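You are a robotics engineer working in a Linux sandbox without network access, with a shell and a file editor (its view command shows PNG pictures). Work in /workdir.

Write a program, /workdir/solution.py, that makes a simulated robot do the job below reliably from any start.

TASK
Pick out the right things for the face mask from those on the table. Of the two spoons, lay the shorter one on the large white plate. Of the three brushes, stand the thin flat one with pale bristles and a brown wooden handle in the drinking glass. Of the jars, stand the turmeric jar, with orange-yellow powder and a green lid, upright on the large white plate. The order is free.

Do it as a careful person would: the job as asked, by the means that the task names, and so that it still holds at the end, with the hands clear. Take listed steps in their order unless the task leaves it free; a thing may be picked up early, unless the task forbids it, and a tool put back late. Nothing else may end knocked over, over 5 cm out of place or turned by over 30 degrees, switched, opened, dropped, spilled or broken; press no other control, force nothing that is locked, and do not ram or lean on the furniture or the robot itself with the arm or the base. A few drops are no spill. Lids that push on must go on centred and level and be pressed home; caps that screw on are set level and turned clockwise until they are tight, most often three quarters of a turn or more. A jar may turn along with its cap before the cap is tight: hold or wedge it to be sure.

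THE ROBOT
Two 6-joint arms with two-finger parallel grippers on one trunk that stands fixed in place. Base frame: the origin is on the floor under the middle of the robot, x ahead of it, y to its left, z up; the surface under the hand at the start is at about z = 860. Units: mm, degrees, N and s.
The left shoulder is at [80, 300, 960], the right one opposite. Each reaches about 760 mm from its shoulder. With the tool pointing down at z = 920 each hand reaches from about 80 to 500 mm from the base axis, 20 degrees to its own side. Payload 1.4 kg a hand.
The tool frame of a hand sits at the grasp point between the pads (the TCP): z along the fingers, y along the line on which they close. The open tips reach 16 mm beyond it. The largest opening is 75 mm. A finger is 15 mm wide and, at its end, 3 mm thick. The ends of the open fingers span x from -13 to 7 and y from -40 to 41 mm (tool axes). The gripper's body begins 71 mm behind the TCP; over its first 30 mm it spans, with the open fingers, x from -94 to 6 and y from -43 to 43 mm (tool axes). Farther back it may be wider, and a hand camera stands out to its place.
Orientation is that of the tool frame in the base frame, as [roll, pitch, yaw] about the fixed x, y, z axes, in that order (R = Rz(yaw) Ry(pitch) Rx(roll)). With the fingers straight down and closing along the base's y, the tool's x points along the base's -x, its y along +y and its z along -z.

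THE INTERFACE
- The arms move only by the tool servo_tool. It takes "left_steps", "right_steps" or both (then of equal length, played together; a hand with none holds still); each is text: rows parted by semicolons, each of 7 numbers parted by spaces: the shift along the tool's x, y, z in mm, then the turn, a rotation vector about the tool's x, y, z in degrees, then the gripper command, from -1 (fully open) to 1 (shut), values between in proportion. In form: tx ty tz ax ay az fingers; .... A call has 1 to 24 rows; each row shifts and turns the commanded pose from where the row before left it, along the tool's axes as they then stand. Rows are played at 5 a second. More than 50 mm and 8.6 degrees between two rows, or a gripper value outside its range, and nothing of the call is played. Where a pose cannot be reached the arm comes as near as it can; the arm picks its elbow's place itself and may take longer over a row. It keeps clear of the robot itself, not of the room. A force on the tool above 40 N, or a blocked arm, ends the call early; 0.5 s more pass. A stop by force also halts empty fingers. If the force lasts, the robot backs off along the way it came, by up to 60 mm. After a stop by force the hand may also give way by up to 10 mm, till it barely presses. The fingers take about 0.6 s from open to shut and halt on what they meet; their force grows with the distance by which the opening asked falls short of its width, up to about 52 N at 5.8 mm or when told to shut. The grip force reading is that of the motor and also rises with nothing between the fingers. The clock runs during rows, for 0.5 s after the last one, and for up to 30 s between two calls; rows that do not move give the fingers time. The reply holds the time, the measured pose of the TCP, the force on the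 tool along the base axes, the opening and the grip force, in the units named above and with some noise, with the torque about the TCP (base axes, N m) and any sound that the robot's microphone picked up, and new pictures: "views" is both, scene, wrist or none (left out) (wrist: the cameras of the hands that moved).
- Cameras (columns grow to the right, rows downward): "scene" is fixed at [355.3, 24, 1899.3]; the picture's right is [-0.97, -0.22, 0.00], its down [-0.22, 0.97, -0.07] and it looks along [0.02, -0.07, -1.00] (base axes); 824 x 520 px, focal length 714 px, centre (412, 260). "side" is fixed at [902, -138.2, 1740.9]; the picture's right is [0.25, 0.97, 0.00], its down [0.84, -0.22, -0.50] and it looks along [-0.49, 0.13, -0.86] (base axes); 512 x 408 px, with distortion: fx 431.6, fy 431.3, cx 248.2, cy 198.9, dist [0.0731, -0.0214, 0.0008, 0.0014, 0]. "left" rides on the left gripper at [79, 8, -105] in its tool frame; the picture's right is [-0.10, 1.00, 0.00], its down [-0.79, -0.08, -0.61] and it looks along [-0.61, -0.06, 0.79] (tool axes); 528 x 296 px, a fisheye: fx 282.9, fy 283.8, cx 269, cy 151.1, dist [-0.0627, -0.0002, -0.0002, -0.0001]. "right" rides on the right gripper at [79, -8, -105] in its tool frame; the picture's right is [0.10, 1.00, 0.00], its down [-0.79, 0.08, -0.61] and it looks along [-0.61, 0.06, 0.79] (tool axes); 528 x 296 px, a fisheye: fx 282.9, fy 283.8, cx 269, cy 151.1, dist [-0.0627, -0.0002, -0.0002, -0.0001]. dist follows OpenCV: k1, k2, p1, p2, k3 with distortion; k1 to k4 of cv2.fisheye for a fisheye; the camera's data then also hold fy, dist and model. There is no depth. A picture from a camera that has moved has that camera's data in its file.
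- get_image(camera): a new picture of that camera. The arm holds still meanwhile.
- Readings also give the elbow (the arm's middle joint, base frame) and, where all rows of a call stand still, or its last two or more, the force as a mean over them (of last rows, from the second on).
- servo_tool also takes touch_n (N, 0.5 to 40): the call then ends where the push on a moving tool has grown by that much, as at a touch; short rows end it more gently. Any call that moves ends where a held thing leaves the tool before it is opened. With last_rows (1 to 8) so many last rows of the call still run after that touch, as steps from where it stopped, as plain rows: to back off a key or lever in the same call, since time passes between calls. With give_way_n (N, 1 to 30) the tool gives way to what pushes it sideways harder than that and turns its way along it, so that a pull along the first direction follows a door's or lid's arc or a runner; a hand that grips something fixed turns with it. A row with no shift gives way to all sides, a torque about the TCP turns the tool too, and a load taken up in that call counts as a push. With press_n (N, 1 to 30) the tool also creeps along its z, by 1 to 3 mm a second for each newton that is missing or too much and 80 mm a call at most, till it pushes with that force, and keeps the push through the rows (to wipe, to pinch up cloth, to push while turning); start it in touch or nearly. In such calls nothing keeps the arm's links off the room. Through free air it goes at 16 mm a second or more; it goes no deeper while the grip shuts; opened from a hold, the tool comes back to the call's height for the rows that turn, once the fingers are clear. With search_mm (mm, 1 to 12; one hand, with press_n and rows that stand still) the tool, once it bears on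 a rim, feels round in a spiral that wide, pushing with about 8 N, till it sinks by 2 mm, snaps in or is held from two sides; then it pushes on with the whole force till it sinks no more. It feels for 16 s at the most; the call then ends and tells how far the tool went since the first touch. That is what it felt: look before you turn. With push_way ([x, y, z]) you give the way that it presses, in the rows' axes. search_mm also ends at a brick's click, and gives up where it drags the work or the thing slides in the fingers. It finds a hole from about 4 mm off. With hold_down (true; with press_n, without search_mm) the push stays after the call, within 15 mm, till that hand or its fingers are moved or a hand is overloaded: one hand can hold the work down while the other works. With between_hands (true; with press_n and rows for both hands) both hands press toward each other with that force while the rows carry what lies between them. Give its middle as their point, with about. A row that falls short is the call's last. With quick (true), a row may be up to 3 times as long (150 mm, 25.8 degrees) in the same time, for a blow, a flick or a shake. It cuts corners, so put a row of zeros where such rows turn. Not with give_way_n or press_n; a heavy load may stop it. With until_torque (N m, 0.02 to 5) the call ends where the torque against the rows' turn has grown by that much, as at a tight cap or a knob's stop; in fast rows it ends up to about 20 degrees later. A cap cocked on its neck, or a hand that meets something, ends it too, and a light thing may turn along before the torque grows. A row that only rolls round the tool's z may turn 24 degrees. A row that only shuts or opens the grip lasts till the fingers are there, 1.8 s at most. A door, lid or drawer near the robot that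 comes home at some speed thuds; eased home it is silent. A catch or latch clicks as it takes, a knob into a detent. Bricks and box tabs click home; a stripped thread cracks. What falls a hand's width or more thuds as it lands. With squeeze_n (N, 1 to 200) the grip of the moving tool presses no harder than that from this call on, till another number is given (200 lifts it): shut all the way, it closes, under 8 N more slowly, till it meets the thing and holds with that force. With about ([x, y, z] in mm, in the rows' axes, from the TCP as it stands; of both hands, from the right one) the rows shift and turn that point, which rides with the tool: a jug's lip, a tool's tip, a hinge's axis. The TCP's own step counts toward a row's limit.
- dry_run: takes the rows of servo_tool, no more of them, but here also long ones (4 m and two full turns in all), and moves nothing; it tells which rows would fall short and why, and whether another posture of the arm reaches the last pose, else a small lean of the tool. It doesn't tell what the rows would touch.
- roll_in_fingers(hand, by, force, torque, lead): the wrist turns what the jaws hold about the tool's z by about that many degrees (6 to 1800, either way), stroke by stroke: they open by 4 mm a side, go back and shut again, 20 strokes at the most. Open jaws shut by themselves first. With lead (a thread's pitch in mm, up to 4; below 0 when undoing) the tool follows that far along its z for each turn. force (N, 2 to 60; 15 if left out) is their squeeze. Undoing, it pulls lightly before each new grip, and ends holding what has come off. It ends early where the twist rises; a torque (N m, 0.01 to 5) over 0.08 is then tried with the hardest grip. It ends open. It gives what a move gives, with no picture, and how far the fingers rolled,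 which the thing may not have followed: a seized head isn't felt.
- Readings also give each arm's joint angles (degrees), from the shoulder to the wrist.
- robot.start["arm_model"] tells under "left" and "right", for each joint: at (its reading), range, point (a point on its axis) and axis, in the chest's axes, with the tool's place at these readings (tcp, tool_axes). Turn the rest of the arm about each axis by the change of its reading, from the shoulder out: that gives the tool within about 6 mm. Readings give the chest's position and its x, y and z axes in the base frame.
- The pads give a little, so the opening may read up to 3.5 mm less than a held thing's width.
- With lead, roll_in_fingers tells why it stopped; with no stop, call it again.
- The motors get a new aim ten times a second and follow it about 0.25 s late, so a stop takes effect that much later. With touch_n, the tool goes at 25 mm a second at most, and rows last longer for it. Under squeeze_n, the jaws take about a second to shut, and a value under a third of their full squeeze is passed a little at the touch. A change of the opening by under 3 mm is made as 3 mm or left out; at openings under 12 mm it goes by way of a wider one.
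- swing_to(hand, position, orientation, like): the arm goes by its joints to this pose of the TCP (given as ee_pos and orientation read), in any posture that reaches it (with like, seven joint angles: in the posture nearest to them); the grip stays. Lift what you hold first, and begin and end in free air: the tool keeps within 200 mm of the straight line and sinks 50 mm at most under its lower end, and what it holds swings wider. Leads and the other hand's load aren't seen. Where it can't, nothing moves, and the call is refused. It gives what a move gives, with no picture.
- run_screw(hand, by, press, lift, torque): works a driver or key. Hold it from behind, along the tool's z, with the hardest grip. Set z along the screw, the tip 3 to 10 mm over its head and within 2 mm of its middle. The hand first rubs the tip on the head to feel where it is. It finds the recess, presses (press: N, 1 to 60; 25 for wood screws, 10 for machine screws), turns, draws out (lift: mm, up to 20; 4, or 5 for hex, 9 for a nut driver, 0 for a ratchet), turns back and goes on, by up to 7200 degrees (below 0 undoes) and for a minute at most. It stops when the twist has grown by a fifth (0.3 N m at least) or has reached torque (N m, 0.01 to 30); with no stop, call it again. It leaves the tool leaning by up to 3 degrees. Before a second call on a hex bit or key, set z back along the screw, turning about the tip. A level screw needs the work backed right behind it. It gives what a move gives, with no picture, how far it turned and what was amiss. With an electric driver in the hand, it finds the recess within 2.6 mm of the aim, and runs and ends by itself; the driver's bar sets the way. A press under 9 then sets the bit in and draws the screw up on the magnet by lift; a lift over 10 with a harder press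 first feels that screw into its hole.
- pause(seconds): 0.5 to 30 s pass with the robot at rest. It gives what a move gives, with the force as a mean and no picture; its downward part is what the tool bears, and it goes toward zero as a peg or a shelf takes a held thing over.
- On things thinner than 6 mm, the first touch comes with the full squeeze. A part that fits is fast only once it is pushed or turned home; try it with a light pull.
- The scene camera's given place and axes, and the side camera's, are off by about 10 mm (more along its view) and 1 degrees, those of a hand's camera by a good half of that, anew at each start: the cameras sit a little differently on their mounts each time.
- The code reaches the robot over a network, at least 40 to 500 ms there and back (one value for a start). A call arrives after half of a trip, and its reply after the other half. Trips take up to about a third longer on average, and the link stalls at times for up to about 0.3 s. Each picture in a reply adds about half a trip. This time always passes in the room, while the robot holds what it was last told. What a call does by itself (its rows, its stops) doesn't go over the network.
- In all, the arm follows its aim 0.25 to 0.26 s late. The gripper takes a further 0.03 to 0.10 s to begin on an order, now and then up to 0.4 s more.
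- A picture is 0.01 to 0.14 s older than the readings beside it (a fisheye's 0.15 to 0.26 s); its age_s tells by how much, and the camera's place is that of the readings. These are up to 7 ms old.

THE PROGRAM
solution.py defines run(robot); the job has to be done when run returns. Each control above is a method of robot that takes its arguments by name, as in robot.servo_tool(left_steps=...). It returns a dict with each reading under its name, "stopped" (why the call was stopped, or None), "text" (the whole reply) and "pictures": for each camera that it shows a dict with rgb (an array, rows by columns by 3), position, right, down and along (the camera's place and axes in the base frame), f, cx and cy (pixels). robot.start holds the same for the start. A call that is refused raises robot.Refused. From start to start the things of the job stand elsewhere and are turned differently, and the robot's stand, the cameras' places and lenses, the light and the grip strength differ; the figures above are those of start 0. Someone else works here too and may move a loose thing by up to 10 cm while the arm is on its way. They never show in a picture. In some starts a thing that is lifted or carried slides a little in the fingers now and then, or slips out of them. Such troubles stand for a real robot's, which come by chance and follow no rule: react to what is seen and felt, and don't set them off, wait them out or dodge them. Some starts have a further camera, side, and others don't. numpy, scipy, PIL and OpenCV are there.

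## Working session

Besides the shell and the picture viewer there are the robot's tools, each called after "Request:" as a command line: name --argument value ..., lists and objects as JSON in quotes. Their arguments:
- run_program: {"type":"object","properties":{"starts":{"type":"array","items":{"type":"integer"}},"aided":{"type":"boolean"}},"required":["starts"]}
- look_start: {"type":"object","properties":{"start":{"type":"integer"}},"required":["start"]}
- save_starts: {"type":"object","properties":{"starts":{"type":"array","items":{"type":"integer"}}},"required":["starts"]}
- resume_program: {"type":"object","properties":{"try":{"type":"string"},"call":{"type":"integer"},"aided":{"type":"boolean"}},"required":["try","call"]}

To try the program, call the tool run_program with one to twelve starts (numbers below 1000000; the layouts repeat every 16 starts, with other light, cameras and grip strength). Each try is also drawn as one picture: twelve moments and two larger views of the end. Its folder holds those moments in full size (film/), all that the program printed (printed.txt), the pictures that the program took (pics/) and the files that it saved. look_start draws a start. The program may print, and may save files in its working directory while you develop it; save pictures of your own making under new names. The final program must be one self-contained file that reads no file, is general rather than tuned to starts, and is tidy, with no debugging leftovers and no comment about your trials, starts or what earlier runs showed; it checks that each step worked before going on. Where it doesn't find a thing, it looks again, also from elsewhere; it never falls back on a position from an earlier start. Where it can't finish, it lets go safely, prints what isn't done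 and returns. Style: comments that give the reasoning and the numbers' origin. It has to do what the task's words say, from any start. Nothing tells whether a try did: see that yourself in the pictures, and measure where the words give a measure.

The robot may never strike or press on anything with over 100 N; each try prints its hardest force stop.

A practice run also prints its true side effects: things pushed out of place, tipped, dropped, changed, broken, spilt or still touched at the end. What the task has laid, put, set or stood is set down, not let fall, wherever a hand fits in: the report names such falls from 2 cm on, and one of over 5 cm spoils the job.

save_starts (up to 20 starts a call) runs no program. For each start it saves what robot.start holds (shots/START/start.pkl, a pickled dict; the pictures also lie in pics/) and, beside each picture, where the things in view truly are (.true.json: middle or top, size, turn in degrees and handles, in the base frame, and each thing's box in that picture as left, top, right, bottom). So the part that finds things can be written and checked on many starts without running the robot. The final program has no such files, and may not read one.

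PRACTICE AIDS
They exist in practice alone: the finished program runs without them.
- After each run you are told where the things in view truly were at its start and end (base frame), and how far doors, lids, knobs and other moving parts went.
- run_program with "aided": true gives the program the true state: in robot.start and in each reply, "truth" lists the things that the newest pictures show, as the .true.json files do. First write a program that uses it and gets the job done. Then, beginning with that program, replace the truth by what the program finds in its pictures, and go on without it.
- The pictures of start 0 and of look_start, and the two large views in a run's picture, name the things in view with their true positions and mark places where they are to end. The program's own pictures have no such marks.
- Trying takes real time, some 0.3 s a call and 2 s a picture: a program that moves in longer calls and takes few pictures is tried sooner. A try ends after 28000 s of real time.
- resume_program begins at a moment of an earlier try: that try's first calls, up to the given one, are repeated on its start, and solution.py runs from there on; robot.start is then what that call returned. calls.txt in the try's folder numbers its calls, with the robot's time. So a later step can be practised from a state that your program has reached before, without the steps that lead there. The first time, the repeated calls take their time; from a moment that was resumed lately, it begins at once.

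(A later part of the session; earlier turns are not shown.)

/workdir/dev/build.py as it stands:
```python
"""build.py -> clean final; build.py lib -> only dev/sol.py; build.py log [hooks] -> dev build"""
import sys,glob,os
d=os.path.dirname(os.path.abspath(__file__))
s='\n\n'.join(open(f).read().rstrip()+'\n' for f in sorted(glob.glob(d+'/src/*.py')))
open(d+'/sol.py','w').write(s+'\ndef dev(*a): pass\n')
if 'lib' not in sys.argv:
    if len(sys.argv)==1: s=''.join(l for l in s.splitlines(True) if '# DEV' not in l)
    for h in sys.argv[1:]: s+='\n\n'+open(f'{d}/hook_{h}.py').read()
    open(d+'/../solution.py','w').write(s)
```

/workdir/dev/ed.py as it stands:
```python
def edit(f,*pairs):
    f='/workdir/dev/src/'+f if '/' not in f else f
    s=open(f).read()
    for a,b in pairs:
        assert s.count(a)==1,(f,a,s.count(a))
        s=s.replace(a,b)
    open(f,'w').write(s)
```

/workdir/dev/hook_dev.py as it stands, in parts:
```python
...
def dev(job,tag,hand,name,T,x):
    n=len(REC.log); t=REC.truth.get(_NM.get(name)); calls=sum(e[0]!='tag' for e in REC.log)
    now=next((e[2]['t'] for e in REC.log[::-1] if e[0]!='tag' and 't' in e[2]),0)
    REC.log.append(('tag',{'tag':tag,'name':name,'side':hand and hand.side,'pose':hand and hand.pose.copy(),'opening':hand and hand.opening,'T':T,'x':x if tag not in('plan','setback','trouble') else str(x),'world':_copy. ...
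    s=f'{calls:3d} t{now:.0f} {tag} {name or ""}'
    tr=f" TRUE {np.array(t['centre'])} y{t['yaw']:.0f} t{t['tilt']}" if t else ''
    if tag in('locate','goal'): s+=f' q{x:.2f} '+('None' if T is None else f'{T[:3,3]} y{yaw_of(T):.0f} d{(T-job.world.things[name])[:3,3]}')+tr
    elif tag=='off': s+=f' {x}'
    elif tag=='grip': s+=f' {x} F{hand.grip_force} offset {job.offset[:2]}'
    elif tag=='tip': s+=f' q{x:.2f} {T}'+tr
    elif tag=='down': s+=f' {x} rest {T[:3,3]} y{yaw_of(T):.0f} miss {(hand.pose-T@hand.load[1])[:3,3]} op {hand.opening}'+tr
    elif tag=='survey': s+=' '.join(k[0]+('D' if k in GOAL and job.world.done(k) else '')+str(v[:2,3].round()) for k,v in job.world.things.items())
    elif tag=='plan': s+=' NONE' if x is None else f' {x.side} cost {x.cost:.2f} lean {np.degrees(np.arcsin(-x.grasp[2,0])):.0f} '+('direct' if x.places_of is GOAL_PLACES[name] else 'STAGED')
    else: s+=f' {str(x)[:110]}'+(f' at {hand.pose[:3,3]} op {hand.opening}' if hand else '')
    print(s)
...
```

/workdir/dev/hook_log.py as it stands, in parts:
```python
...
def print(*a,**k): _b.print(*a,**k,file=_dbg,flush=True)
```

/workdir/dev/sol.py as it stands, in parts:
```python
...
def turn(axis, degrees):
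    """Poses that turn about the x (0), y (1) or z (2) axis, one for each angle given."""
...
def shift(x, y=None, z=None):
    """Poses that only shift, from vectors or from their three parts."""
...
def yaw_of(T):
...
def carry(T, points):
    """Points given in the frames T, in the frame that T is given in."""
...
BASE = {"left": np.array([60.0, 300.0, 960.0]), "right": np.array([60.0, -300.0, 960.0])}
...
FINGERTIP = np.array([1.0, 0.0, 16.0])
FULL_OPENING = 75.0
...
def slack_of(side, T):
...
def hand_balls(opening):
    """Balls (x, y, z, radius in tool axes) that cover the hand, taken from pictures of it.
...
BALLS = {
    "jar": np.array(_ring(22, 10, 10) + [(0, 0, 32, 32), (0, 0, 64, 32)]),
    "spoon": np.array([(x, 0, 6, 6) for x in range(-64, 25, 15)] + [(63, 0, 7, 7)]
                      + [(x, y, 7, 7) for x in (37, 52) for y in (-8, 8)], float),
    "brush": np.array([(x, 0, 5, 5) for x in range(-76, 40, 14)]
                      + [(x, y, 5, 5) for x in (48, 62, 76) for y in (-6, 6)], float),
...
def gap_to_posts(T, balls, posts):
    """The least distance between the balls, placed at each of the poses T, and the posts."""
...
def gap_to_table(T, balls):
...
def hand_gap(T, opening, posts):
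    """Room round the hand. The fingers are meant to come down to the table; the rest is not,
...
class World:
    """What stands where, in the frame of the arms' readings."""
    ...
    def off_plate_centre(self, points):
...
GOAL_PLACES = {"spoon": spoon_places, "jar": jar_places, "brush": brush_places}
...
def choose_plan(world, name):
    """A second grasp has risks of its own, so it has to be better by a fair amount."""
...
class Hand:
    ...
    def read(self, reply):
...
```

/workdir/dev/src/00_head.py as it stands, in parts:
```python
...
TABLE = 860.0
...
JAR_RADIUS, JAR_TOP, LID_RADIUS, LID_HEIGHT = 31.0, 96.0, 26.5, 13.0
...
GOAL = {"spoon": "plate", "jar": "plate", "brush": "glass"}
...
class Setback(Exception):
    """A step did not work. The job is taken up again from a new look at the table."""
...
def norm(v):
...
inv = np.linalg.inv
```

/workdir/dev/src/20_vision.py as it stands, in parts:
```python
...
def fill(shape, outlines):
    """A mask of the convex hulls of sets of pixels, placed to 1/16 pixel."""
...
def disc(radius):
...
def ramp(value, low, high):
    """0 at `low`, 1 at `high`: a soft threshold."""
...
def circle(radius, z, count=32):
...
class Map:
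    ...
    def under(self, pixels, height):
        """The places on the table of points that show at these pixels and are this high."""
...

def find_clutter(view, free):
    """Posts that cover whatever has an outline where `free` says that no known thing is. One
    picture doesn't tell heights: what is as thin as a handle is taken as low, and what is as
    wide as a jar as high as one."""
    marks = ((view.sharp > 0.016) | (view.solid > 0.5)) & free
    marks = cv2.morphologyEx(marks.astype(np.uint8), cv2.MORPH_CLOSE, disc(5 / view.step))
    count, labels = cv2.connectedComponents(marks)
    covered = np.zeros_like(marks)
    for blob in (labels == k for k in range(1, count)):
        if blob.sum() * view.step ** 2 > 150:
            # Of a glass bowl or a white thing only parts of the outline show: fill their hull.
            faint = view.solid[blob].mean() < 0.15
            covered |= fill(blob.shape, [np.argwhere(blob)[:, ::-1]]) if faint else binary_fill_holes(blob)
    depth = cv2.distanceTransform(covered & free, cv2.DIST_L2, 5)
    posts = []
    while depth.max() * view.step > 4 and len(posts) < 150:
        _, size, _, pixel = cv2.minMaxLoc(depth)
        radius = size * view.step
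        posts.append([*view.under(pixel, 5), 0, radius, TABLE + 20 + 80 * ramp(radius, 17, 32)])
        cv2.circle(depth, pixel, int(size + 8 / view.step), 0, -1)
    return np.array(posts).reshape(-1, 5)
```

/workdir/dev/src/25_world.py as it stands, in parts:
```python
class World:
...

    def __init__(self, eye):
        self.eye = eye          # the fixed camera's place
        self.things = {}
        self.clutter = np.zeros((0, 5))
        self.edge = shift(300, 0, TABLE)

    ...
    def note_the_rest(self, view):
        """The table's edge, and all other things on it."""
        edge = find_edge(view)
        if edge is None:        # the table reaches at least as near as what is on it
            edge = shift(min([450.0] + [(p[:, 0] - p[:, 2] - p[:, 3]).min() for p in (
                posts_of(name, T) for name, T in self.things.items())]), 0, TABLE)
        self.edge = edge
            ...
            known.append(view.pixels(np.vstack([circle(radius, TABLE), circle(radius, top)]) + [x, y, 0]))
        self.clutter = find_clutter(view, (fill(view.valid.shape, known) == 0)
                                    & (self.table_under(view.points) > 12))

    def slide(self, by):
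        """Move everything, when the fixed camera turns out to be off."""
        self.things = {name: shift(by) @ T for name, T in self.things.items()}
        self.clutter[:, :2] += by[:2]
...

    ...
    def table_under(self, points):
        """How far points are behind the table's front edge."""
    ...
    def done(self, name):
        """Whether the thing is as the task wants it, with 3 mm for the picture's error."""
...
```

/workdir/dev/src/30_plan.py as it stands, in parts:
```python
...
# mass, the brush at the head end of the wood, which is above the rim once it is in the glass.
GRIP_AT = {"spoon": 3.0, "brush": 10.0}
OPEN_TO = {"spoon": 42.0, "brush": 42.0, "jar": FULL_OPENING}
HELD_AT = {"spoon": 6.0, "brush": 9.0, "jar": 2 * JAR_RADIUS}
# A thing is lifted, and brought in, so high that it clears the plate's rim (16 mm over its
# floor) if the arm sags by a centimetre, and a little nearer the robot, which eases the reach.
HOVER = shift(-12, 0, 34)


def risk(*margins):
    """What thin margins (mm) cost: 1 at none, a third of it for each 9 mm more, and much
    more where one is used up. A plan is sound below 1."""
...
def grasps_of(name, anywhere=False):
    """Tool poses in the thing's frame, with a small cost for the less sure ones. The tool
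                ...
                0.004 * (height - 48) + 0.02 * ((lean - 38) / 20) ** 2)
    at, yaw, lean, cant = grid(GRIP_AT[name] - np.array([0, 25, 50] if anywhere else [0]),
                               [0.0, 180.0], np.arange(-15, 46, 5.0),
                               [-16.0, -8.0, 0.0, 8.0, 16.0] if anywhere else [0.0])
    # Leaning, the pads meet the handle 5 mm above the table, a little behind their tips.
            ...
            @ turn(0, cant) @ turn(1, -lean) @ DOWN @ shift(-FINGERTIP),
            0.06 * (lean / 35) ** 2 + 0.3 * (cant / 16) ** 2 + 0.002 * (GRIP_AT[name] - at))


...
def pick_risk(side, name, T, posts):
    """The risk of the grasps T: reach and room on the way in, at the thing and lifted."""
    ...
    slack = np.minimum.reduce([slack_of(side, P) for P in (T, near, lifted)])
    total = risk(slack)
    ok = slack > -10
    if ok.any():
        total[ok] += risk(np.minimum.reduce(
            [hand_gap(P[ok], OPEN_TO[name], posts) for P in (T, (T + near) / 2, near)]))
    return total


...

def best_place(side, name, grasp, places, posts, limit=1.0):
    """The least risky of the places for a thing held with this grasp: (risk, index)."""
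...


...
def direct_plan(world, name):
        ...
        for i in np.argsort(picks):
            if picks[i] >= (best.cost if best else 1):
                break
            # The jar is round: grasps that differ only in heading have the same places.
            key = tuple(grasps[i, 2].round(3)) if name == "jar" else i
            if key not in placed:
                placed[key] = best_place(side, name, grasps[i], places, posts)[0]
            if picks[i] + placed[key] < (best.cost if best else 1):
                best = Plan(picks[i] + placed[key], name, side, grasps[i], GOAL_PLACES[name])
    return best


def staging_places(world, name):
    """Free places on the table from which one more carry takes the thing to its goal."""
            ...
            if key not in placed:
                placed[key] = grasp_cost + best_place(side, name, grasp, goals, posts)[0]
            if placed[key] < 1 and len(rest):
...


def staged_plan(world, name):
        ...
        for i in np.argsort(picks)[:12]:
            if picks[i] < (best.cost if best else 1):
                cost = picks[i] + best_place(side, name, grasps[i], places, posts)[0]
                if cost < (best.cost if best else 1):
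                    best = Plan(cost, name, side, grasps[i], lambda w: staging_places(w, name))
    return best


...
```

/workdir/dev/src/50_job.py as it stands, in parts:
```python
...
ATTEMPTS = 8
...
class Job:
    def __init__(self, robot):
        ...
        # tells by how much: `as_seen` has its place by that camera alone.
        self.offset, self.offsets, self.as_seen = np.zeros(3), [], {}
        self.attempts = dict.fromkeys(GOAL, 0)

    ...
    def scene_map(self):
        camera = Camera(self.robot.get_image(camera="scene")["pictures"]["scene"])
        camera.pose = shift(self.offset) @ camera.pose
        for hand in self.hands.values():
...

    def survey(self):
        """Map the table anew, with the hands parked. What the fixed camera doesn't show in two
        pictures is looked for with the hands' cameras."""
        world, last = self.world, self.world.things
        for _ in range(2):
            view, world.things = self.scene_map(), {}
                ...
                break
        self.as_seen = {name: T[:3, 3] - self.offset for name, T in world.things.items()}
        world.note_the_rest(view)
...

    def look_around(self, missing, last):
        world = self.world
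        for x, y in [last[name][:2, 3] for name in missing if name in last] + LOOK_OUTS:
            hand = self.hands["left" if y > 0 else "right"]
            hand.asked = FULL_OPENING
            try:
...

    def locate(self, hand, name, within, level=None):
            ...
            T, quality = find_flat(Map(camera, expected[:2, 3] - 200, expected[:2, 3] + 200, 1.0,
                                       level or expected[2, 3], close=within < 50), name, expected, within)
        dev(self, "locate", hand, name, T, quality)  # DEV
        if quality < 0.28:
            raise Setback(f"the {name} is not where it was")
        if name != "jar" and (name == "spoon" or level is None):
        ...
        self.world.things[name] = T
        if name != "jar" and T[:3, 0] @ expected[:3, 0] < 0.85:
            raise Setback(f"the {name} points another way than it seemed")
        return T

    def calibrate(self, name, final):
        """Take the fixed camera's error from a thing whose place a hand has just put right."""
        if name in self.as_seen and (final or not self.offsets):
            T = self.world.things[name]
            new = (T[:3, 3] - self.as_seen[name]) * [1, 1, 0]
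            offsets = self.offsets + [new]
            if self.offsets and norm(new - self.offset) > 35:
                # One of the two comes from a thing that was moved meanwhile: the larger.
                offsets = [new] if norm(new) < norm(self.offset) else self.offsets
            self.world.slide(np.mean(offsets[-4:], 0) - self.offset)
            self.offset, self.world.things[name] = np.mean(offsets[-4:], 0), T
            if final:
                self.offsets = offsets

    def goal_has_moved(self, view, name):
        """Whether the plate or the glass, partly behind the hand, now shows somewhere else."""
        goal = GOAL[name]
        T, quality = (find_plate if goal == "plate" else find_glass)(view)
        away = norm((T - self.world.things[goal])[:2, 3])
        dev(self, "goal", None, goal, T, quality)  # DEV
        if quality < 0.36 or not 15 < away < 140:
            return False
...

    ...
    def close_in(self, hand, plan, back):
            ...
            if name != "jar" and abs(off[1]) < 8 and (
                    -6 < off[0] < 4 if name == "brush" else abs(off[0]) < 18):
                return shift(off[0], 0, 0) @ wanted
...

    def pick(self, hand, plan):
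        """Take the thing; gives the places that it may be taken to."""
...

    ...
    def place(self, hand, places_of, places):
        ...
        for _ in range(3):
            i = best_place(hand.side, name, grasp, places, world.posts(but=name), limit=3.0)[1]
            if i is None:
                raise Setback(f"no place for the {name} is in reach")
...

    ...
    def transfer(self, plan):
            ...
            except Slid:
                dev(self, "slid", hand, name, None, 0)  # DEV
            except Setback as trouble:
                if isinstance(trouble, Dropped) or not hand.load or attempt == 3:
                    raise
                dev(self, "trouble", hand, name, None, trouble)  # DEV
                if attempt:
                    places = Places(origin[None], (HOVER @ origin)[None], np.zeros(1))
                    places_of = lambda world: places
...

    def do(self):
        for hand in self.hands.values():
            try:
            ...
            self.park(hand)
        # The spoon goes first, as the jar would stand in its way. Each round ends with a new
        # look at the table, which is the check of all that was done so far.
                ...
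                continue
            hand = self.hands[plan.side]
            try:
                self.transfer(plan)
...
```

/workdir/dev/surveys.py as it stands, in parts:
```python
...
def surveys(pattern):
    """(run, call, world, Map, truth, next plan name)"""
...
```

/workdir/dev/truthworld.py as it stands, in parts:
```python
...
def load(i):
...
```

View /workdir/dev/out/s.png

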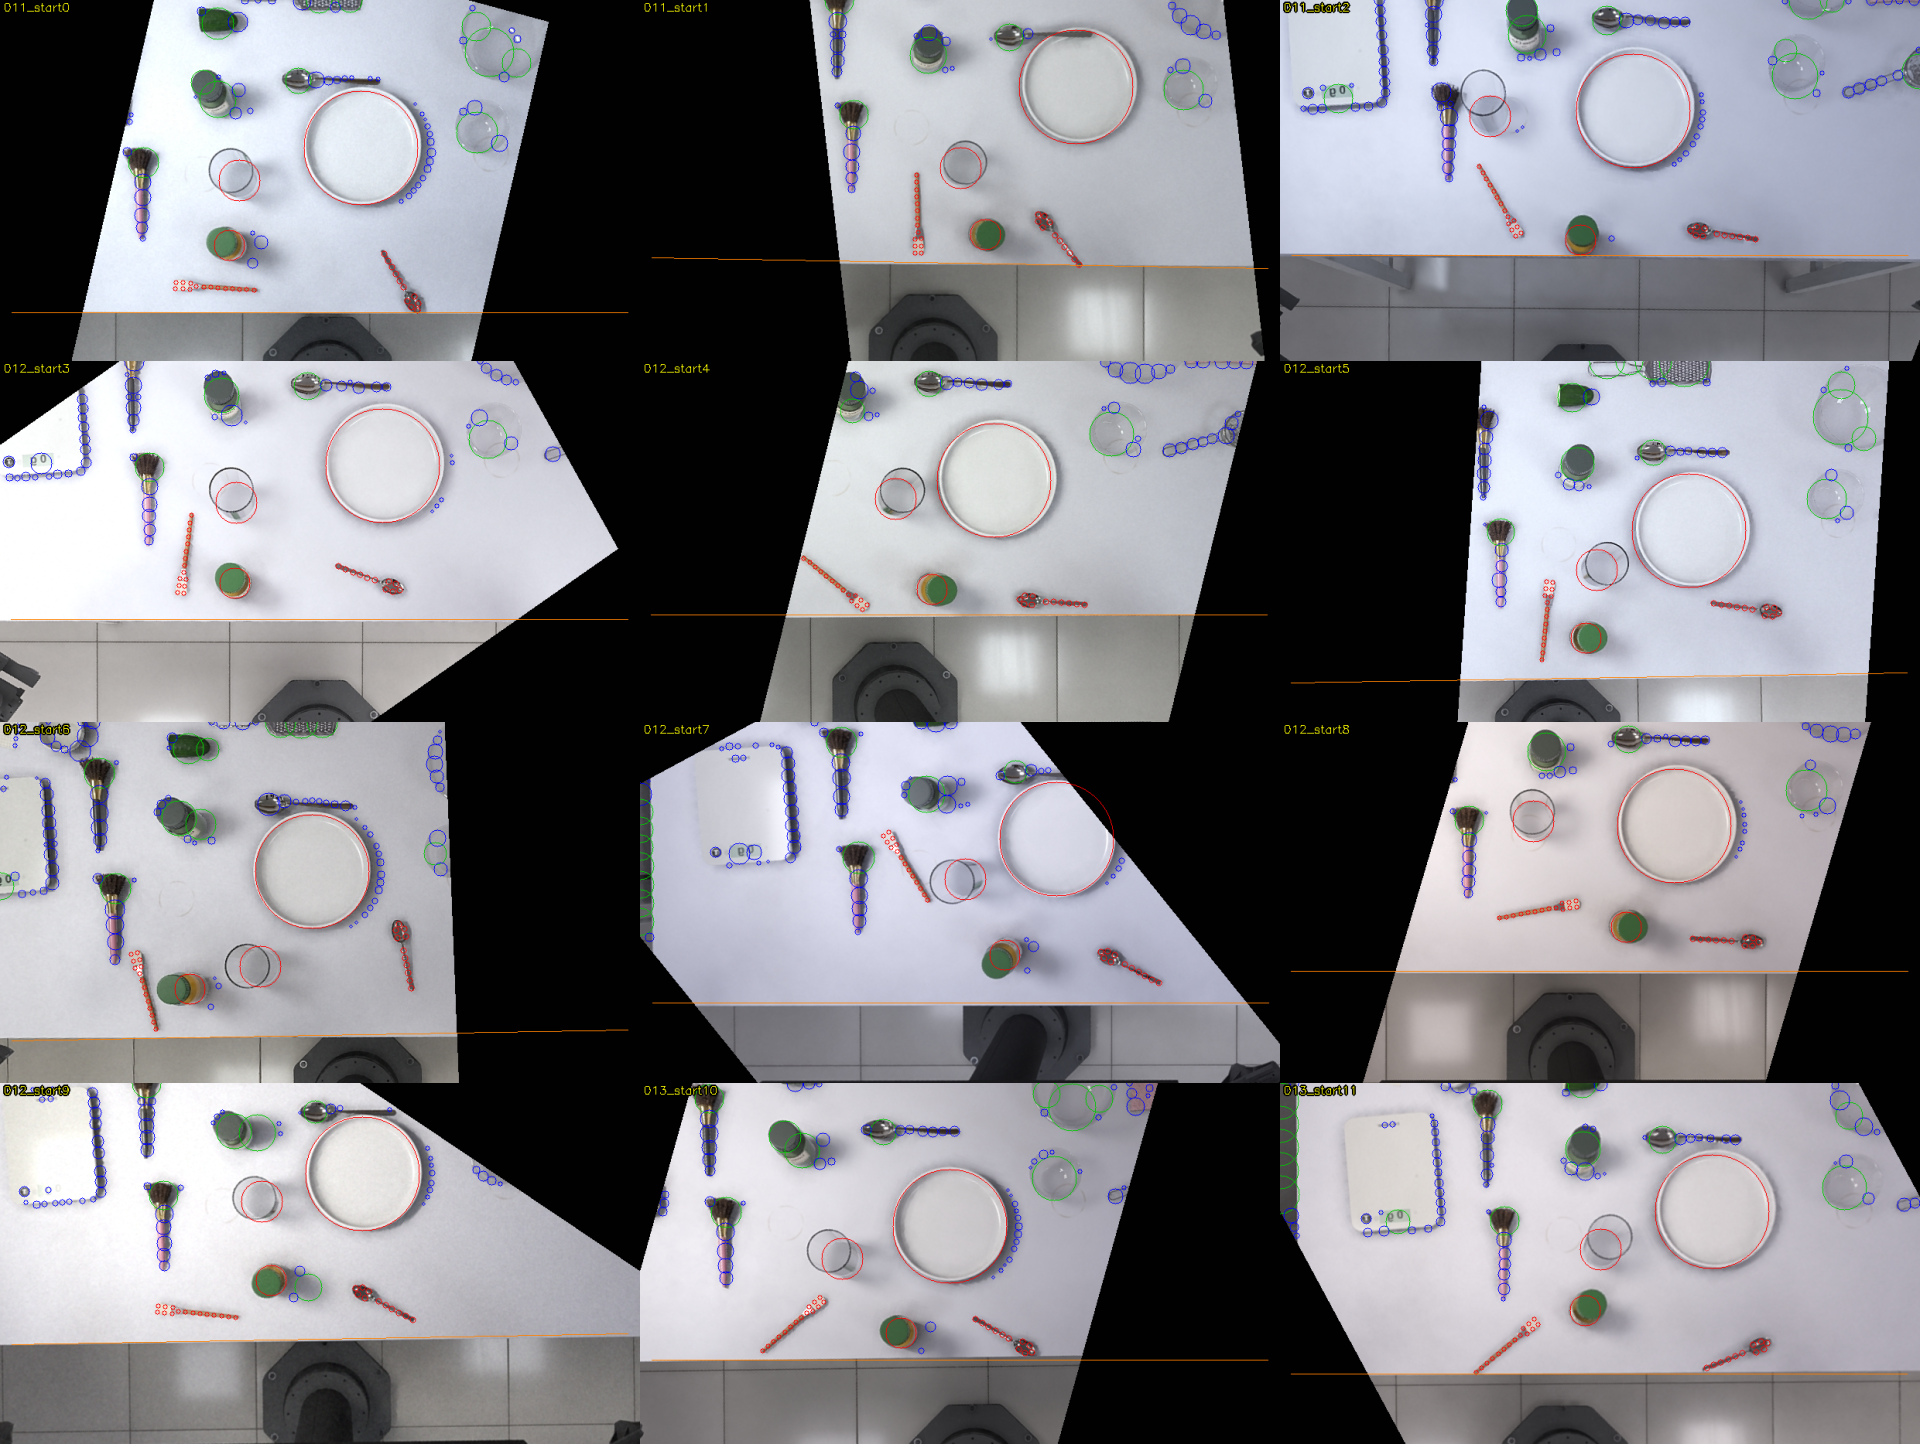

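```bash
cd /workdir/dev; python3 - <<'EOF'
from ed import edit
s=open('src/20_vision.py').read()
i=s.index('def find_clutter')
s=s[:i]+'''def find_clutter(view, free, shaded):
    """Posts that cover whatever has an outline where `free` says that no known thing is; where
    it is `shaded`, a faint outline is a shadow's. One picture doesn't tell heights: what is as
    thin as a handle, or is the head on one, is taken as low, what is as wide as a jar as high."""
    marks = ((view.sharp > 0.016) | (view.solid > 0.5)) & free
    marks = cv2.morphologyEx(marks.astype(np.uint8), cv2.MORPH_CLOSE, disc(5 / view.step))
    count, labels = cv2.connectedComponents(marks)
    posts = []
    for blob in (labels == k for k in range(1, count)):
        faint = view.solid[blob].mean() < 0.15
        if blob.sum() * view.step ** 2 < 150 or (faint and shaded[blob].mean() > 0.6):
            continue
        # Of a glass bowl or a white thing only parts of the outline show: fill their hull.
        pixels = np.argwhere(blob)[:, ::-1]
        covered = fill(blob.shape, [pixels]) if faint else binary_fill_holes(blob)
        depth = cv2.distanceTransform((covered & free).astype(np.uint8), cv2.DIST_L2, 5)
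        while depth.max() * view.step > 4 and len(posts) < 200:
            _, size, _, pixel = cv2.minMaxLoc(depth)
            radius = size * view.step
            on_handle = radius < 33 and norm(pixels - pixel).max() * view.step > 125
            height = 20 + (18 if on_handle else 80) * ramp(radius, 17, 30)
            # What shows of a high thing may be its foot or its top.
            posts += [[*view.under(pixel, z), 0, radius, TABLE + height]
                      for z in ((5, height) if height > 50 else (5,))]
            cv2.circle(depth, pixel, int(size + 8 / view.step), 0, -1)
    return np.array(posts).reshape(-1, 5)
'''
open('src/20_vision.py','w').write(s)
edit('25_world.py',("""        self.clutter = find_clutter(view, (fill(view.valid.shape, known) == 0)
                                    & (self.table_under(view.points) > 12))
""","""        free = (fill(view.valid.shape, known) == 0) & (self.table_under(view.points) > 12)
        jar = self.things.get("jar", np.eye(4))     # its shadow is as long as it is high
        self.clutter = find_clutter(view, free, norm(view.points - jar[:3, 3]) < JAR_TOP + 10)
"""))
EOF
python3 build.py lib; python3 surveys.py '01[123]*' | cut -c1-150 | head -20
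cat > mkworlds.py <<'EOF'
from surveys import *
W={}
for run,call,w,M,truth,nxt in surveys('01[123]*'):
    s=int(run.split('start')[1])
    if nxt and s<16 and (s,nxt) not in W:
        w.note_the_rest(M()); W[s,nxt]=vars(w)
pickle.dump(W,open('out/worlds.pkl','wb')); print(len(W))
EOF
python3 mkworlds.py
```

```text
011_start0 | makeup  r31 h38 | small g r41 h100 | green c r37 h100 e7 | spoon r17 h20
011_start1 | makeup  r29 h36 | small g r39 h100
011_start2 | makeup  r21 h25 | small g r46 h100 | green c r39 h100 e34
012_start3 | small g r38 h100 | makeup  r29 h37
012_start4 | small g r44 h100 | green c r25 h70 e9
012_start5 | makeup  r27 h34 | small g r39 h100 | makeup  r19 h23 | green c r34 h100 e6
012_start6 | makeup  r31 h38 | green c r36 h100 e27 | small g r23 h59 | makeup  r31 h38 | spoon r15 h20 | cucumbe r31 h100
012_start7 | makeup  r32 h38 | makeup  r31 h38 | green c r36 h100 e18
012_start8 | makeup  r29 h37 | small g r42 h100 | green c r39 h100 e42
012_start9 | makeup  r29 h37 | small g r11 h20 | green c r37 h100 e28
013_start10 | small g r44 h100 | makeup  r31 h38
013_start11 | makeup  r29 h37 | small g r44 h100 | spoon r27 h34 | makeup  r30 h38 | green c r36 h100 e27
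013_start12 | small g r41 h100 | makeup  r29 h37
013_start13 | makeup  r21 h26 | small g r39 h100 | green c r36 h100 e12 | makeup  r34 h100
013_start14 | makeup  r30 h38 | small g r44 h100 | green c r37 h100 e23 | makeup  r18 h21
013_start15 | makeup  r30 h38 | small g r45 h100 | green c r36 h100 e12
013_start16 | makeup  r30 h38 | small g r19 h30 | green c r37 h100 e19 | makeup  r30 h38 | spoon r10 h20
013_start17 | makeup  r31 h38 | small g r23 h57
013_start19 | makeup  r30 h38
013_start23 | makeup  r28 h36 | small g r43 h100 | makeup  r29 h37 | green c r34 h100 e30
48
```

```bash
cd /workdir/dev; cat > mc.py <<'EOF'
"""mc.py name count [only-failed file]"""
import os; os.environ['OMP_NUM_THREADS']=os.environ['OPENBLAS_NUM_THREADS']='1'
from sol import *; import pickle,sys,copy,time
from multiprocessing import Pool
np.set_printoptions(suppress=True,precision=1)
W=pickle.load(open('/workdir/dev/out/worlds.pkl','rb'))
def case(s,name,k):
    w=World(0); vars(w).update(copy.deepcopy(W[s,name])); rng=np.random.default_rng([s,k,len(name)])
    if k==0: return w
    for _ in range(200):
        a=rng.uniform(0,2*np.pi); d=rng.uniform(50,100)
        T=shift(d*np.cos(a),d*np.sin(a),0)@w.things[name]@turn(2,rng.uniform(-10,10))
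        pts=carry(T,BALLS[name][:,:3])
        if w.table_under(pts).min()>5 and gap_to_posts(T[None],BALLS[name],w.posts(but=name))[0]>6 and w.off_plate_centre(pts).min()>115:
            w.things[name]=T; return w
    return w
def one(a):
    w=case(*a); t=time.time(); p=choose_plan(w,a[1])
    return a,(9 if p is None else p.cost),(p is not None and p.places_of is not GOAL_PLACES[a[1]]),time.time()-t,w.things[a[1]]
if __name__=='__main__':
    name=sys.argv[1]
    jobs=[(s,name,k) for s in range(16) for k in range(int(sys.argv[2]))] if sys.argv[2].isdigit() else [r[0] for r in pickle.load(open(sys.argv[2],'rb')) if r[1]>0.6]
    R=Pool(2).map(one,jobs,1)
    if sys.argv[2].isdigit(): pickle.dump(R,open(f'/workdir/dev/out/mc_{name}.pkl','wb'))
    c=np.array([r[1] for r in R])
    print(name,len(R),'none',(c>5).sum(),'>0.6',((c>0.6)&(c<5)).sum(),'staged',sum(r[2] for r in R),'time mean/max',np.mean([r[3] for r in R]).round(1),np.max([r[3] for r in R]).round(1))
    print('; '.join(f"{a[0]}/{a[2]} {T[:2,3].round()} y{yaw_of(T):.0f} {'-' if cost>5 else round(float(cost),2)}{'S'*st}" for a,cost,st,_,T in R if cost>0.6))
EOF
time python3 mc.py brush 9; time python3 mc.py spoon 7; time python3 mc.py jar 7
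```

```text
brush 144 none 8 >0.6 18 staged 71 time mean/max 0.9 2.6
1/3 [590. -57.] y-180 -; 1/4 [ 521. -159.] y-172 0.71S; 1/7 [576. -70.] y172 1.0S; 3/1 [ 599. -299.] y-174 -; 3/2 [ 573. -302.] y-179 -; 3/4 [ 610. -291.] y-164 0.65S; 3/8 [ 585. -304.] y-175 -; 5/6 [ 457. -166.] y4 0.93S; 7/1 [ 689. -115.] y-28 0.94S; 7/2 [665. -98.] y-30 -; 7/3 [ 666. -132.] y-33 0.78S; 7/7 [ 679. -123.] y-23 0.71S; 7/8 [576. -67.] y-36 -; 8/1 [556. -52.] y81 0.68S; 8/3 [ 566. -141.] y76 0.63S; 8/4 [ 580. -115.] y77 0.71S; 8/5 [524. -52.] y88 0.63S; 8/6 [581. -41.] y83 0.82S; 8/7 [ 591. -105.] y89 0.87S; 12/2 [ 499. -287.] y13 0.65; 12/3 [ 478. -307.] y10 -; 12/4 [ 457. -236.] y-1 0.65S; 12/5 [ 476. -274.] y1 0.7; 12/7 [ 492. -254.] y-3 0.77S; 12/8 [ 493. -287.] y1 0.66; 15/7 [ 562. -258.] y-176 -
spoon 112 none 1 >0.6 12 staged 3 time mean/max 0.5 2.9
3/4 [572.  79.] y120 -; 5/5 [435. 202.] y100 0.94S; 9/0 [471. 124.] y-61 0.72; 9/1 [552. 106.] y-66 0.73; 9/2 [521. 167.] y-53 0.72; 9/3 [505. 191.] y-59 0.72; 9/4 [463. 185.] y-53 0.72; 9/5 [461. 216.] y-61 0.72; 9/6 [435.  42.] y-67 0.72; 13/4 [559. 188.] y-90 0.62S; 15/1 [574. 308.] y73 0.61; 15/3 [561. 283.] y85 0.61S; 15/5 [572. 293.] y72 0.62
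jar 112 none 0 >0.6 0 staged 0 time mean/max 0.1 1.5

real	1m8.145s
user	2m13.812s
sys	0m0.380s

real	0m26.900s
user	0m50.907s
sys	0m0.804s

real	0m6.901s
user	0m13.125s
sys	0m0.172s
```

```bash
cd /workdir/dev; grep -h " off brush" ../runs/01[123]*/dbg.txt | sed 's/.*\[//;s/\]//' | awk '{printf "%.0f/%.0f ", $1,$2}'; echo; grep -h " off spoon" ../runs/01[123]*/dbg.txt | sed 's/.*\[//;s/\]//' | awk '{printf "%.0f/%.0f ", $1,$2}'; echo; python3 - <<'EOF'
from ed import edit
edit('30_plan.py',("""np.array([0, 25, 50] if anywhere else [0]),
                               [0.0, 180.0], np.arange(-15, 46, 5.0),
""","""np.array([-26, 0, 25, 50, 70] if anywhere else [0]),
                               [0.0, 180.0], np.arange(-15, 56 if anywhere else 46, 5.0),
"""),("0.002 * (GRIP_AT[name] - at))","0.002 * np.abs(GRIP_AT[name] - at))"),
('{"spoon": 42.0, "brush": 42.0,','{"spoon": 38.0, "brush": 32.0,'))
EOF
python3 build.py lib; cat > t6.py <<'EOF'
from mc import *
name=sys.argv[1]
for a,cost,st,_,T in pickle.load(open(f'out/mc_{name}.pkl','rb')):
    if cost<0.75: continue
    w=case(*a); posts=w.posts(but=name); G,c=grasps_of(name,True); pl=staging_places(w,name); p=choose_plan(w,name)
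    line=f"{a[0]}/{a[2]} {T[:2,3].round()} y{yaw_of(T):.0f} now {p and round(float(p.cost),2)} places {len(pl.cost)} min {pl.cost.min():.2f}"
    for side in BASE:
        pr=c+pick_risk(side,name,T@G,posts); i=pr.argmin()
        if pr[i]>3: continue
        P=T@G[i]; line+=f" | {side[0]} pick {pr[i]:.2f} c{c[i]:.2f} at{carry(G[i],FINGERTIP)[0]:.0f} l{np.degrees(np.arcsin(-G[i][2,0])):.0f} sl{slack_of(side,P):.0f} gap{hand_gap(P[None],OPEN_TO[name],posts)[0]:.0f} place {best_place(side,name,G[i],pl,posts,3)[0]:.2f}"
    print(line)
EOF
python3 t6.py brush; python3 t6.py spoon
```

```text
-1/2 -4/4 -0/-1 3/-2 2/-2 -10/-1 -1/1 2/3 0/-3 15/4 1/-0 -1/-1 2/-0 3/-2 3/2 2/1 -3/2 2/2 2/-3 -5/-1 6/5 0/1 2/-1 1/0 -2/-2 4/3 -0/1 -10/-5 -1/1 1/2 -13/-2 1/1 3/1 16/2 8/0 -4/2 2/-1 
2/1 0/-0 -0/2 -1/3 1/-2 5/-2 4/-4 2/1 -2/-0 0/-2 -3/1 -3/0 7/1 -0/-1 -0/0 4/2 1/3 6/-1 0/5 1/0 3/3 -2/4 3/1 
1/3 [590. -57.] y-180 now 0.85 places 1334 min 0.35 | l pick 0.72 c0.15 at31 l45 sl22 gap6 place 0.54 | r pick 0.45 c0.21 at32 l40 sl90 gap11 place 0.40
1/7 [576. -70.] y172 now 0.67 places 1337 min 0.35 | l pick 0.47 c0.15 at31 l45 sl39 gap10 place 0.54 | r pick 0.27 c0.21 at32 l40 sl99 gap22 place 0.40
3/1 [ 599. -299.] y-174 now 0.8 places 860 min 0.22 | r pick 0.57 c0.24 at-44 l35 sl42 gap9 place 0.23
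3/2 [ 573. -302.] y-179 now 0.64 places 860 min 0.21 | r pick 0.43 c0.14 at35 l15 sl48 gap10 place 0.21
3/8 [ 585. -304.] y-175 now 0.9 places 860 min 0.22 | r pick 0.69 c0.11 at8 l25 sl58 gap4 place 0.22
5/6 [ 457. -166.] y4 now 0.48 places 2917 min 0.25 | l pick 0.45 c0.29 at-56 l40 sl27 gap23 place 0.31 | r pick 0.22 c0.16 at-58 l20 sl161 gap22 place 0.26
7/1 [ 689. -115.] y-28 now 0.94 places 2080 min 0.21 | r pick 0.67 c0.48 at-36 l38 sl22 gap17 place 0.27
7/2 [665. -98.] y-30 now None places 2086 min 0.21 | r pick 0.83 c0.43 at-11 l38 sl18 gap10 place 0.26
7/3 [ 666. -132.] y-33 now 0.77 places 2082 min 0.21 | r pick 0.54 c0.46 at-36 l33 sl29 gap25 place 0.23
7/8 [576. -67.] y-36 now 0.63 places 2099 min 0.18 | l pick 0.61 c0.29 at-56 l40 sl67 gap9 place 0.22 | r pick 0.42 c0.23 at-59 l-15 sl38 gap14 place 0.21
8/6 [581. -41.] y83 now 0.82 places 564 min 0.48 | l pick 1.04 c0.36 at35 l-14 sl5 gap27 place 0.74 | r pick 0.29 c0.15 at14 l40 sl22 gap23 place 0.55
8/7 [ 591. -105.] y89 now 0.85 places 571 min 0.47 | r pick 0.35 c0.31 at11 l-14 sl40 gap28 place 0.51
12/3 [ 478. -307.] y10 now 0.7 places 2348 min 0.29 | r pick 0.40 c0.22 at-56 l40 sl118 gap14 place 0.33
12/7 [ 492. -254.] y-3 now 0.51 places 2355 min 0.30 | r pick 0.21 c0.13 at37 l10 sl38 gap24 place 0.30
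15/7 [ 562. -258.] y-176 now 0.68 places 784 min 0.36 | r pick 0.31 c0.11 at32 l35 sl144 gap13 place 0.37
3/4 [572.  79.] y120 now None places 1653 min 0.39 | l pick 0.86 c0.23 at24 l44 sl111 gap4 place 0.58
5/5 [435. 202.] y100 now 0.3 places 3220 min 0.11 | l pick 0.18 c0.06 at28 l-15 sl61 gap17 place 0.11 | r pick 0.98 c0.45 at34 l43 sl17 gap8 place 0.33
```

```bash
cd /workdir/dev; python3 - <<'EOF'
from ed import edit
edit('30_plan.py',
("""GRIP_AT[name] - np.array([-26, 0, 25, 50, 70] if anywhere else [0]),
                               [0.0, 180.0], np.arange(-15, 56 if anywhere else 46, 5.0),
""","""OTHER_GRIPS[name] * anywhere + [GRIP_AT[name]], [0.0, 180.0],
                               np.arange(-15, 56 if anywhere else 46, 5.0),
"""),
("""GRIP_AT = {"spoon": 3.0, "brush": 10.0}
""","""GRIP_AT = {"spoon": 3.0, "brush": 10.0}
OTHER_GRIPS = {"spoon": [-50.0, -24.0], "brush": [-60.0, -40.0, -15.0, 36.0]}
"""),
("""HOVER = shift(-12, 0, 34)
""","""HOVER = shift(-12, 0, 34)
# The highest risk that is taken where nothing better is to be had: a margin 7 mm short, which
# at worst makes a finger brush a neighbour, or the hand stop a little before its aim.
LAST_RESORT = 2.5
"""),
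("""    total = risk(slack)
    ok = slack > -10
""","""    total = risk(slack)
    if name == "jar":       # where it lies on its side, no finger may go under it
        total += risk(gap_to_table(T, hand_balls(FULL_OPENING)[:8]) + 5)
    ok = slack > -10
"""),
("posts, limit=1.0):","posts, limit=LAST_RESORT):"),
("""            if picks[i] >= (best.cost if best else 1):
                break
""","""            limit = best.cost if best else LAST_RESORT
            if picks[i] >= limit:
                break
"""),
("""                placed[key] = best_place(side, name, grasps[i], places, posts)[0]
            if picks[i] + placed[key] < (best.cost if best else 1):
""","""                placed[key] = best_place(side, name, grasps[i], places, posts, limit)[0]
            if picks[i] + placed[key] < limit:
"""),
("grasp_cost + best_place(side, name, grasp, goals, posts)[0]","grasp_cost + best_place(side, name, grasp, goals, posts, 1.0)[0]"),
("""            if picks[i] < (best.cost if best else 1):
                cost = picks[i] + best_place(side, name, grasps[i], places, posts)[0]
                if cost < (best.cost if best else 1):
""","""            limit = best.cost if best else LAST_RESORT
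            if picks[i] < limit:
                cost = picks[i] + best_place(side, name, grasps[i], places, posts, limit)[0]
                if cost < limit:
"""))
edit('25_world.py',
("""    def __init__(self, eye):
        self.eye = eye          # the fixed camera's place
""","""    def __init__(self, eye):
        self.eye = eye                  # the fixed camera's place
        self.offset = np.zeros(3)       # what is added to the places that it sees
"""),
('''    def slide(self, by):
        """Move everything, when the fixed camera turns out to be off."""
''','''    def set_offset(self, offset):
        """Move everything, when the fixed camera turns out to be off."""
        by, self.offset = offset - self.offset, offset
'''))
s=open('src/50_job.py').read()
a=s.index("    def calibrate"); b=s.index("    def goal_has_moved")
s=s[:a]+'''    def calibrate(self, name, final):
        """Take the fixed camera's error from a thing whose place a hand has just put right.
        Much more than expected may also mean that the thing was moved since the survey, so
        that is believed only when it comes out twice."""
        if name not in self.as_seen or (self.offsets and not final):
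            return
        T = self.world.things[name]
        new = (T[:3, 3] - self.as_seen[name]) * [1, 1, 0]
        if final:
            dev(self, "offset", None, name, None, new.round())  # DEV
            if min(norm(new - self.trusted_offset()), 2 * norm(new - self.doubted)) > 30:
                self.doubted = new
                raise Setback(f"the {name} may have been moved")
            self.offsets.append(new)
        self.world.set_offset(self.trusted_offset() if final else new)
        self.world.things[name] = T

    def trusted_offset(self):
        return np.mean(self.offsets[-3:], 0) if self.offsets else np.zeros(3)

'''+s[b:]
a=s.index("        # The spoon goes first"); b=s.index("            hand = self.hands[plan.side]\n            try:")
s=s[:a]+'''        # Each round begins with a new look at the table, which checks all that was done so far.
        while True:
            self.survey()
            dev(self, "survey", None, None, None, 0)  # DEV
            todo = [name for name in GOAL
                    if not self.world.done(name) and self.attempts[name] < ATTEMPTS]
            if not todo:
                break
            plan = self.next_plan(todo)
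            dev(self, "plan", None, plan and plan.name, None, plan)  # DEV
            if plan is None:
                continue
            name = plan.name
'''+s[b:]
open('src/50_job.py','w').write(s)
edit('50_job.py',
("""        self.offset, self.offsets, self.as_seen = np.zeros(3), [], {}
""","""        self.offsets, self.doubted, self.as_seen = [], np.zeros(3), {}
"""),
("shift(self.offset) @ camera.pose","shift(self.world.offset) @ camera.pose"),
("""        world, last = self.world, self.world.things
        for _ in range(2):""","""        world = self.world
        world.set_offset(self.trusted_offset())
        last = world.things
        for _ in range(2):"""),
("T[:3, 3] - self.offset for","T[:3, 3] - world.offset for"),
("level or expected[2, 3], close=within < 50), name, expected, within)","level or expected[2, 3], close=True), name, expected, within)"),
("""        if name != "jar" and T[:3, 0] @ expected[:3, 0] < 0.85:
            raise Setback(f"the {name} points another way than it seemed")
""","""        if name != "jar" and T[:3, 0] @ expected[:3, 0] < np.cos(np.radians(15)):
            raise Setback(f"the {name} points another way than it seemed")
"""),
("if quality < 0.36 or not","if quality < 0.42 or not"),
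("""    def pick(self, hand, plan):""","""    def pick(self, hand, plan):"""),
("""                    -6 < off[0] < 4 if name == "brush" else abs(off[0]) < 18):""",
 """                    -6 < off[0] < 4 if plan.places_of is brush_places else abs(off[0]) < 12):"""),
("""                dev(self, "slid", hand, name, None, 0)  # DEV
""","""                dev(self, "slid", hand, name, None, 0)  # DEV
                # By the lid it is held badly: where it can stand, it is set down and taken anew.
                foot = shift(*(hand.pose @ inv(hand.load[1]))[:2, 3], TABLE)
                if min(gap_to_posts(foot[None], BALLS[name], self.world.posts(but=name))[0],
                       self.world.table_under(foot[:3, 3]) - JAR_RADIUS) > 2:
                    raise
"""),
("""    def do(self):
""",'''    def next_plan(self, todo):
        """A plan for the first thing that has one. The spoon comes before the jar, which would
        stand in its way on the plate."""
        for name in todo:
            if all(needed in self.world.things for needed in (name, "plate", GOAL[name])):
                plan = choose_plan(self.world, name)
                if plan:
                    return plan
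        for name in todo:
            self.attempts[name] += ATTEMPTS // 2
        return None

    def do(self):
'''),
("world.posts(but=name), limit=3.0)[1]","world.posts(but=name),\n                           limit=2 * LAST_RESORT)[1]"),
)
edit('/workdir/dev/hook_dev.py',("job.offset.copy()","job.world.offset.copy()"),("{job.offset[:2]}","{job.world.offset[:2]}"))
EOF
python3 build.py log dev; for n in brush spoon; do python3 mc.py $n out/mc_$n.pkl; done; grep -n "LAST_RESORT\|< 1\b\|< 1:" src/30_plan.py
```

```text
brush 26 none 0 >0.6 18 staged 23 time mean/max 1.4 2.3
1/3 [590. -57.] y-180 0.85S; 1/7 [576. -70.] y172 0.67S; 3/1 [ 599. -299.] y-174 0.8S; 3/2 [ 573. -302.] y-179 0.64S; 3/8 [ 585. -304.] y-175 0.9S; 7/1 [ 689. -115.] y-28 0.94S; 7/2 [665. -98.] y-30 1.09S; 7/3 [ 666. -132.] y-33 0.77S; 7/7 [ 679. -123.] y-23 0.71S; 7/8 [576. -67.] y-36 0.63S; 8/1 [556. -52.] y81 0.68S; 8/3 [ 566. -141.] y76 0.63S; 8/4 [ 580. -115.] y77 0.7S; 8/5 [524. -52.] y88 0.63S; 8/6 [581. -41.] y83 0.82S; 8/7 [ 591. -105.] y89 0.85S; 12/3 [ 478. -307.] y10 0.7S; 15/7 [ 562. -258.] y-176 0.68S
spoon 13 none 0 >0.6 13 staged 3 time mean/max 1.2 3.1
3/4 [572.  79.] y120 2.15S; 5/5 [435. 202.] y100 0.91; 9/0 [471. 124.] y-61 0.72; 9/1 [552. 106.] y-66 0.73; 9/2 [521. 167.] y-53 0.72; 9/3 [505. 191.] y-59 0.72; 9/4 [463. 185.] y-53 0.72; 9/5 [461. 216.] y-61 0.72; 9/6 [435.  42.] y-67 0.72; 13/4 [559. 188.] y-90 0.62S; 15/1 [574. 308.] y73 0.61; 15/3 [561. 283.] y85 0.61S; 15/5 [572. 293.] y72 0.62
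13:LAST_RESORT = 2.5
74:        keep = cost < 1
153:def best_place(side, name, grasp, places, posts, limit=LAST_RESORT):
191:            limit = best.cost if best else LAST_RESORT
224:            if placed[key] < 1 and len(rest):
238:            limit = best.cost if best else LAST_RESORT
```

```bash
cd /workdir/dev; python3 - <<'EOF'
from ed import edit
edit('50_job.py',("        if quality < 0.28:\n","        if quality < 0.28 or norm((T - expected)[:2, 3]) > within + 10:\n"))
EOF
python3 build.py log dev
```

```text
(no output)
```

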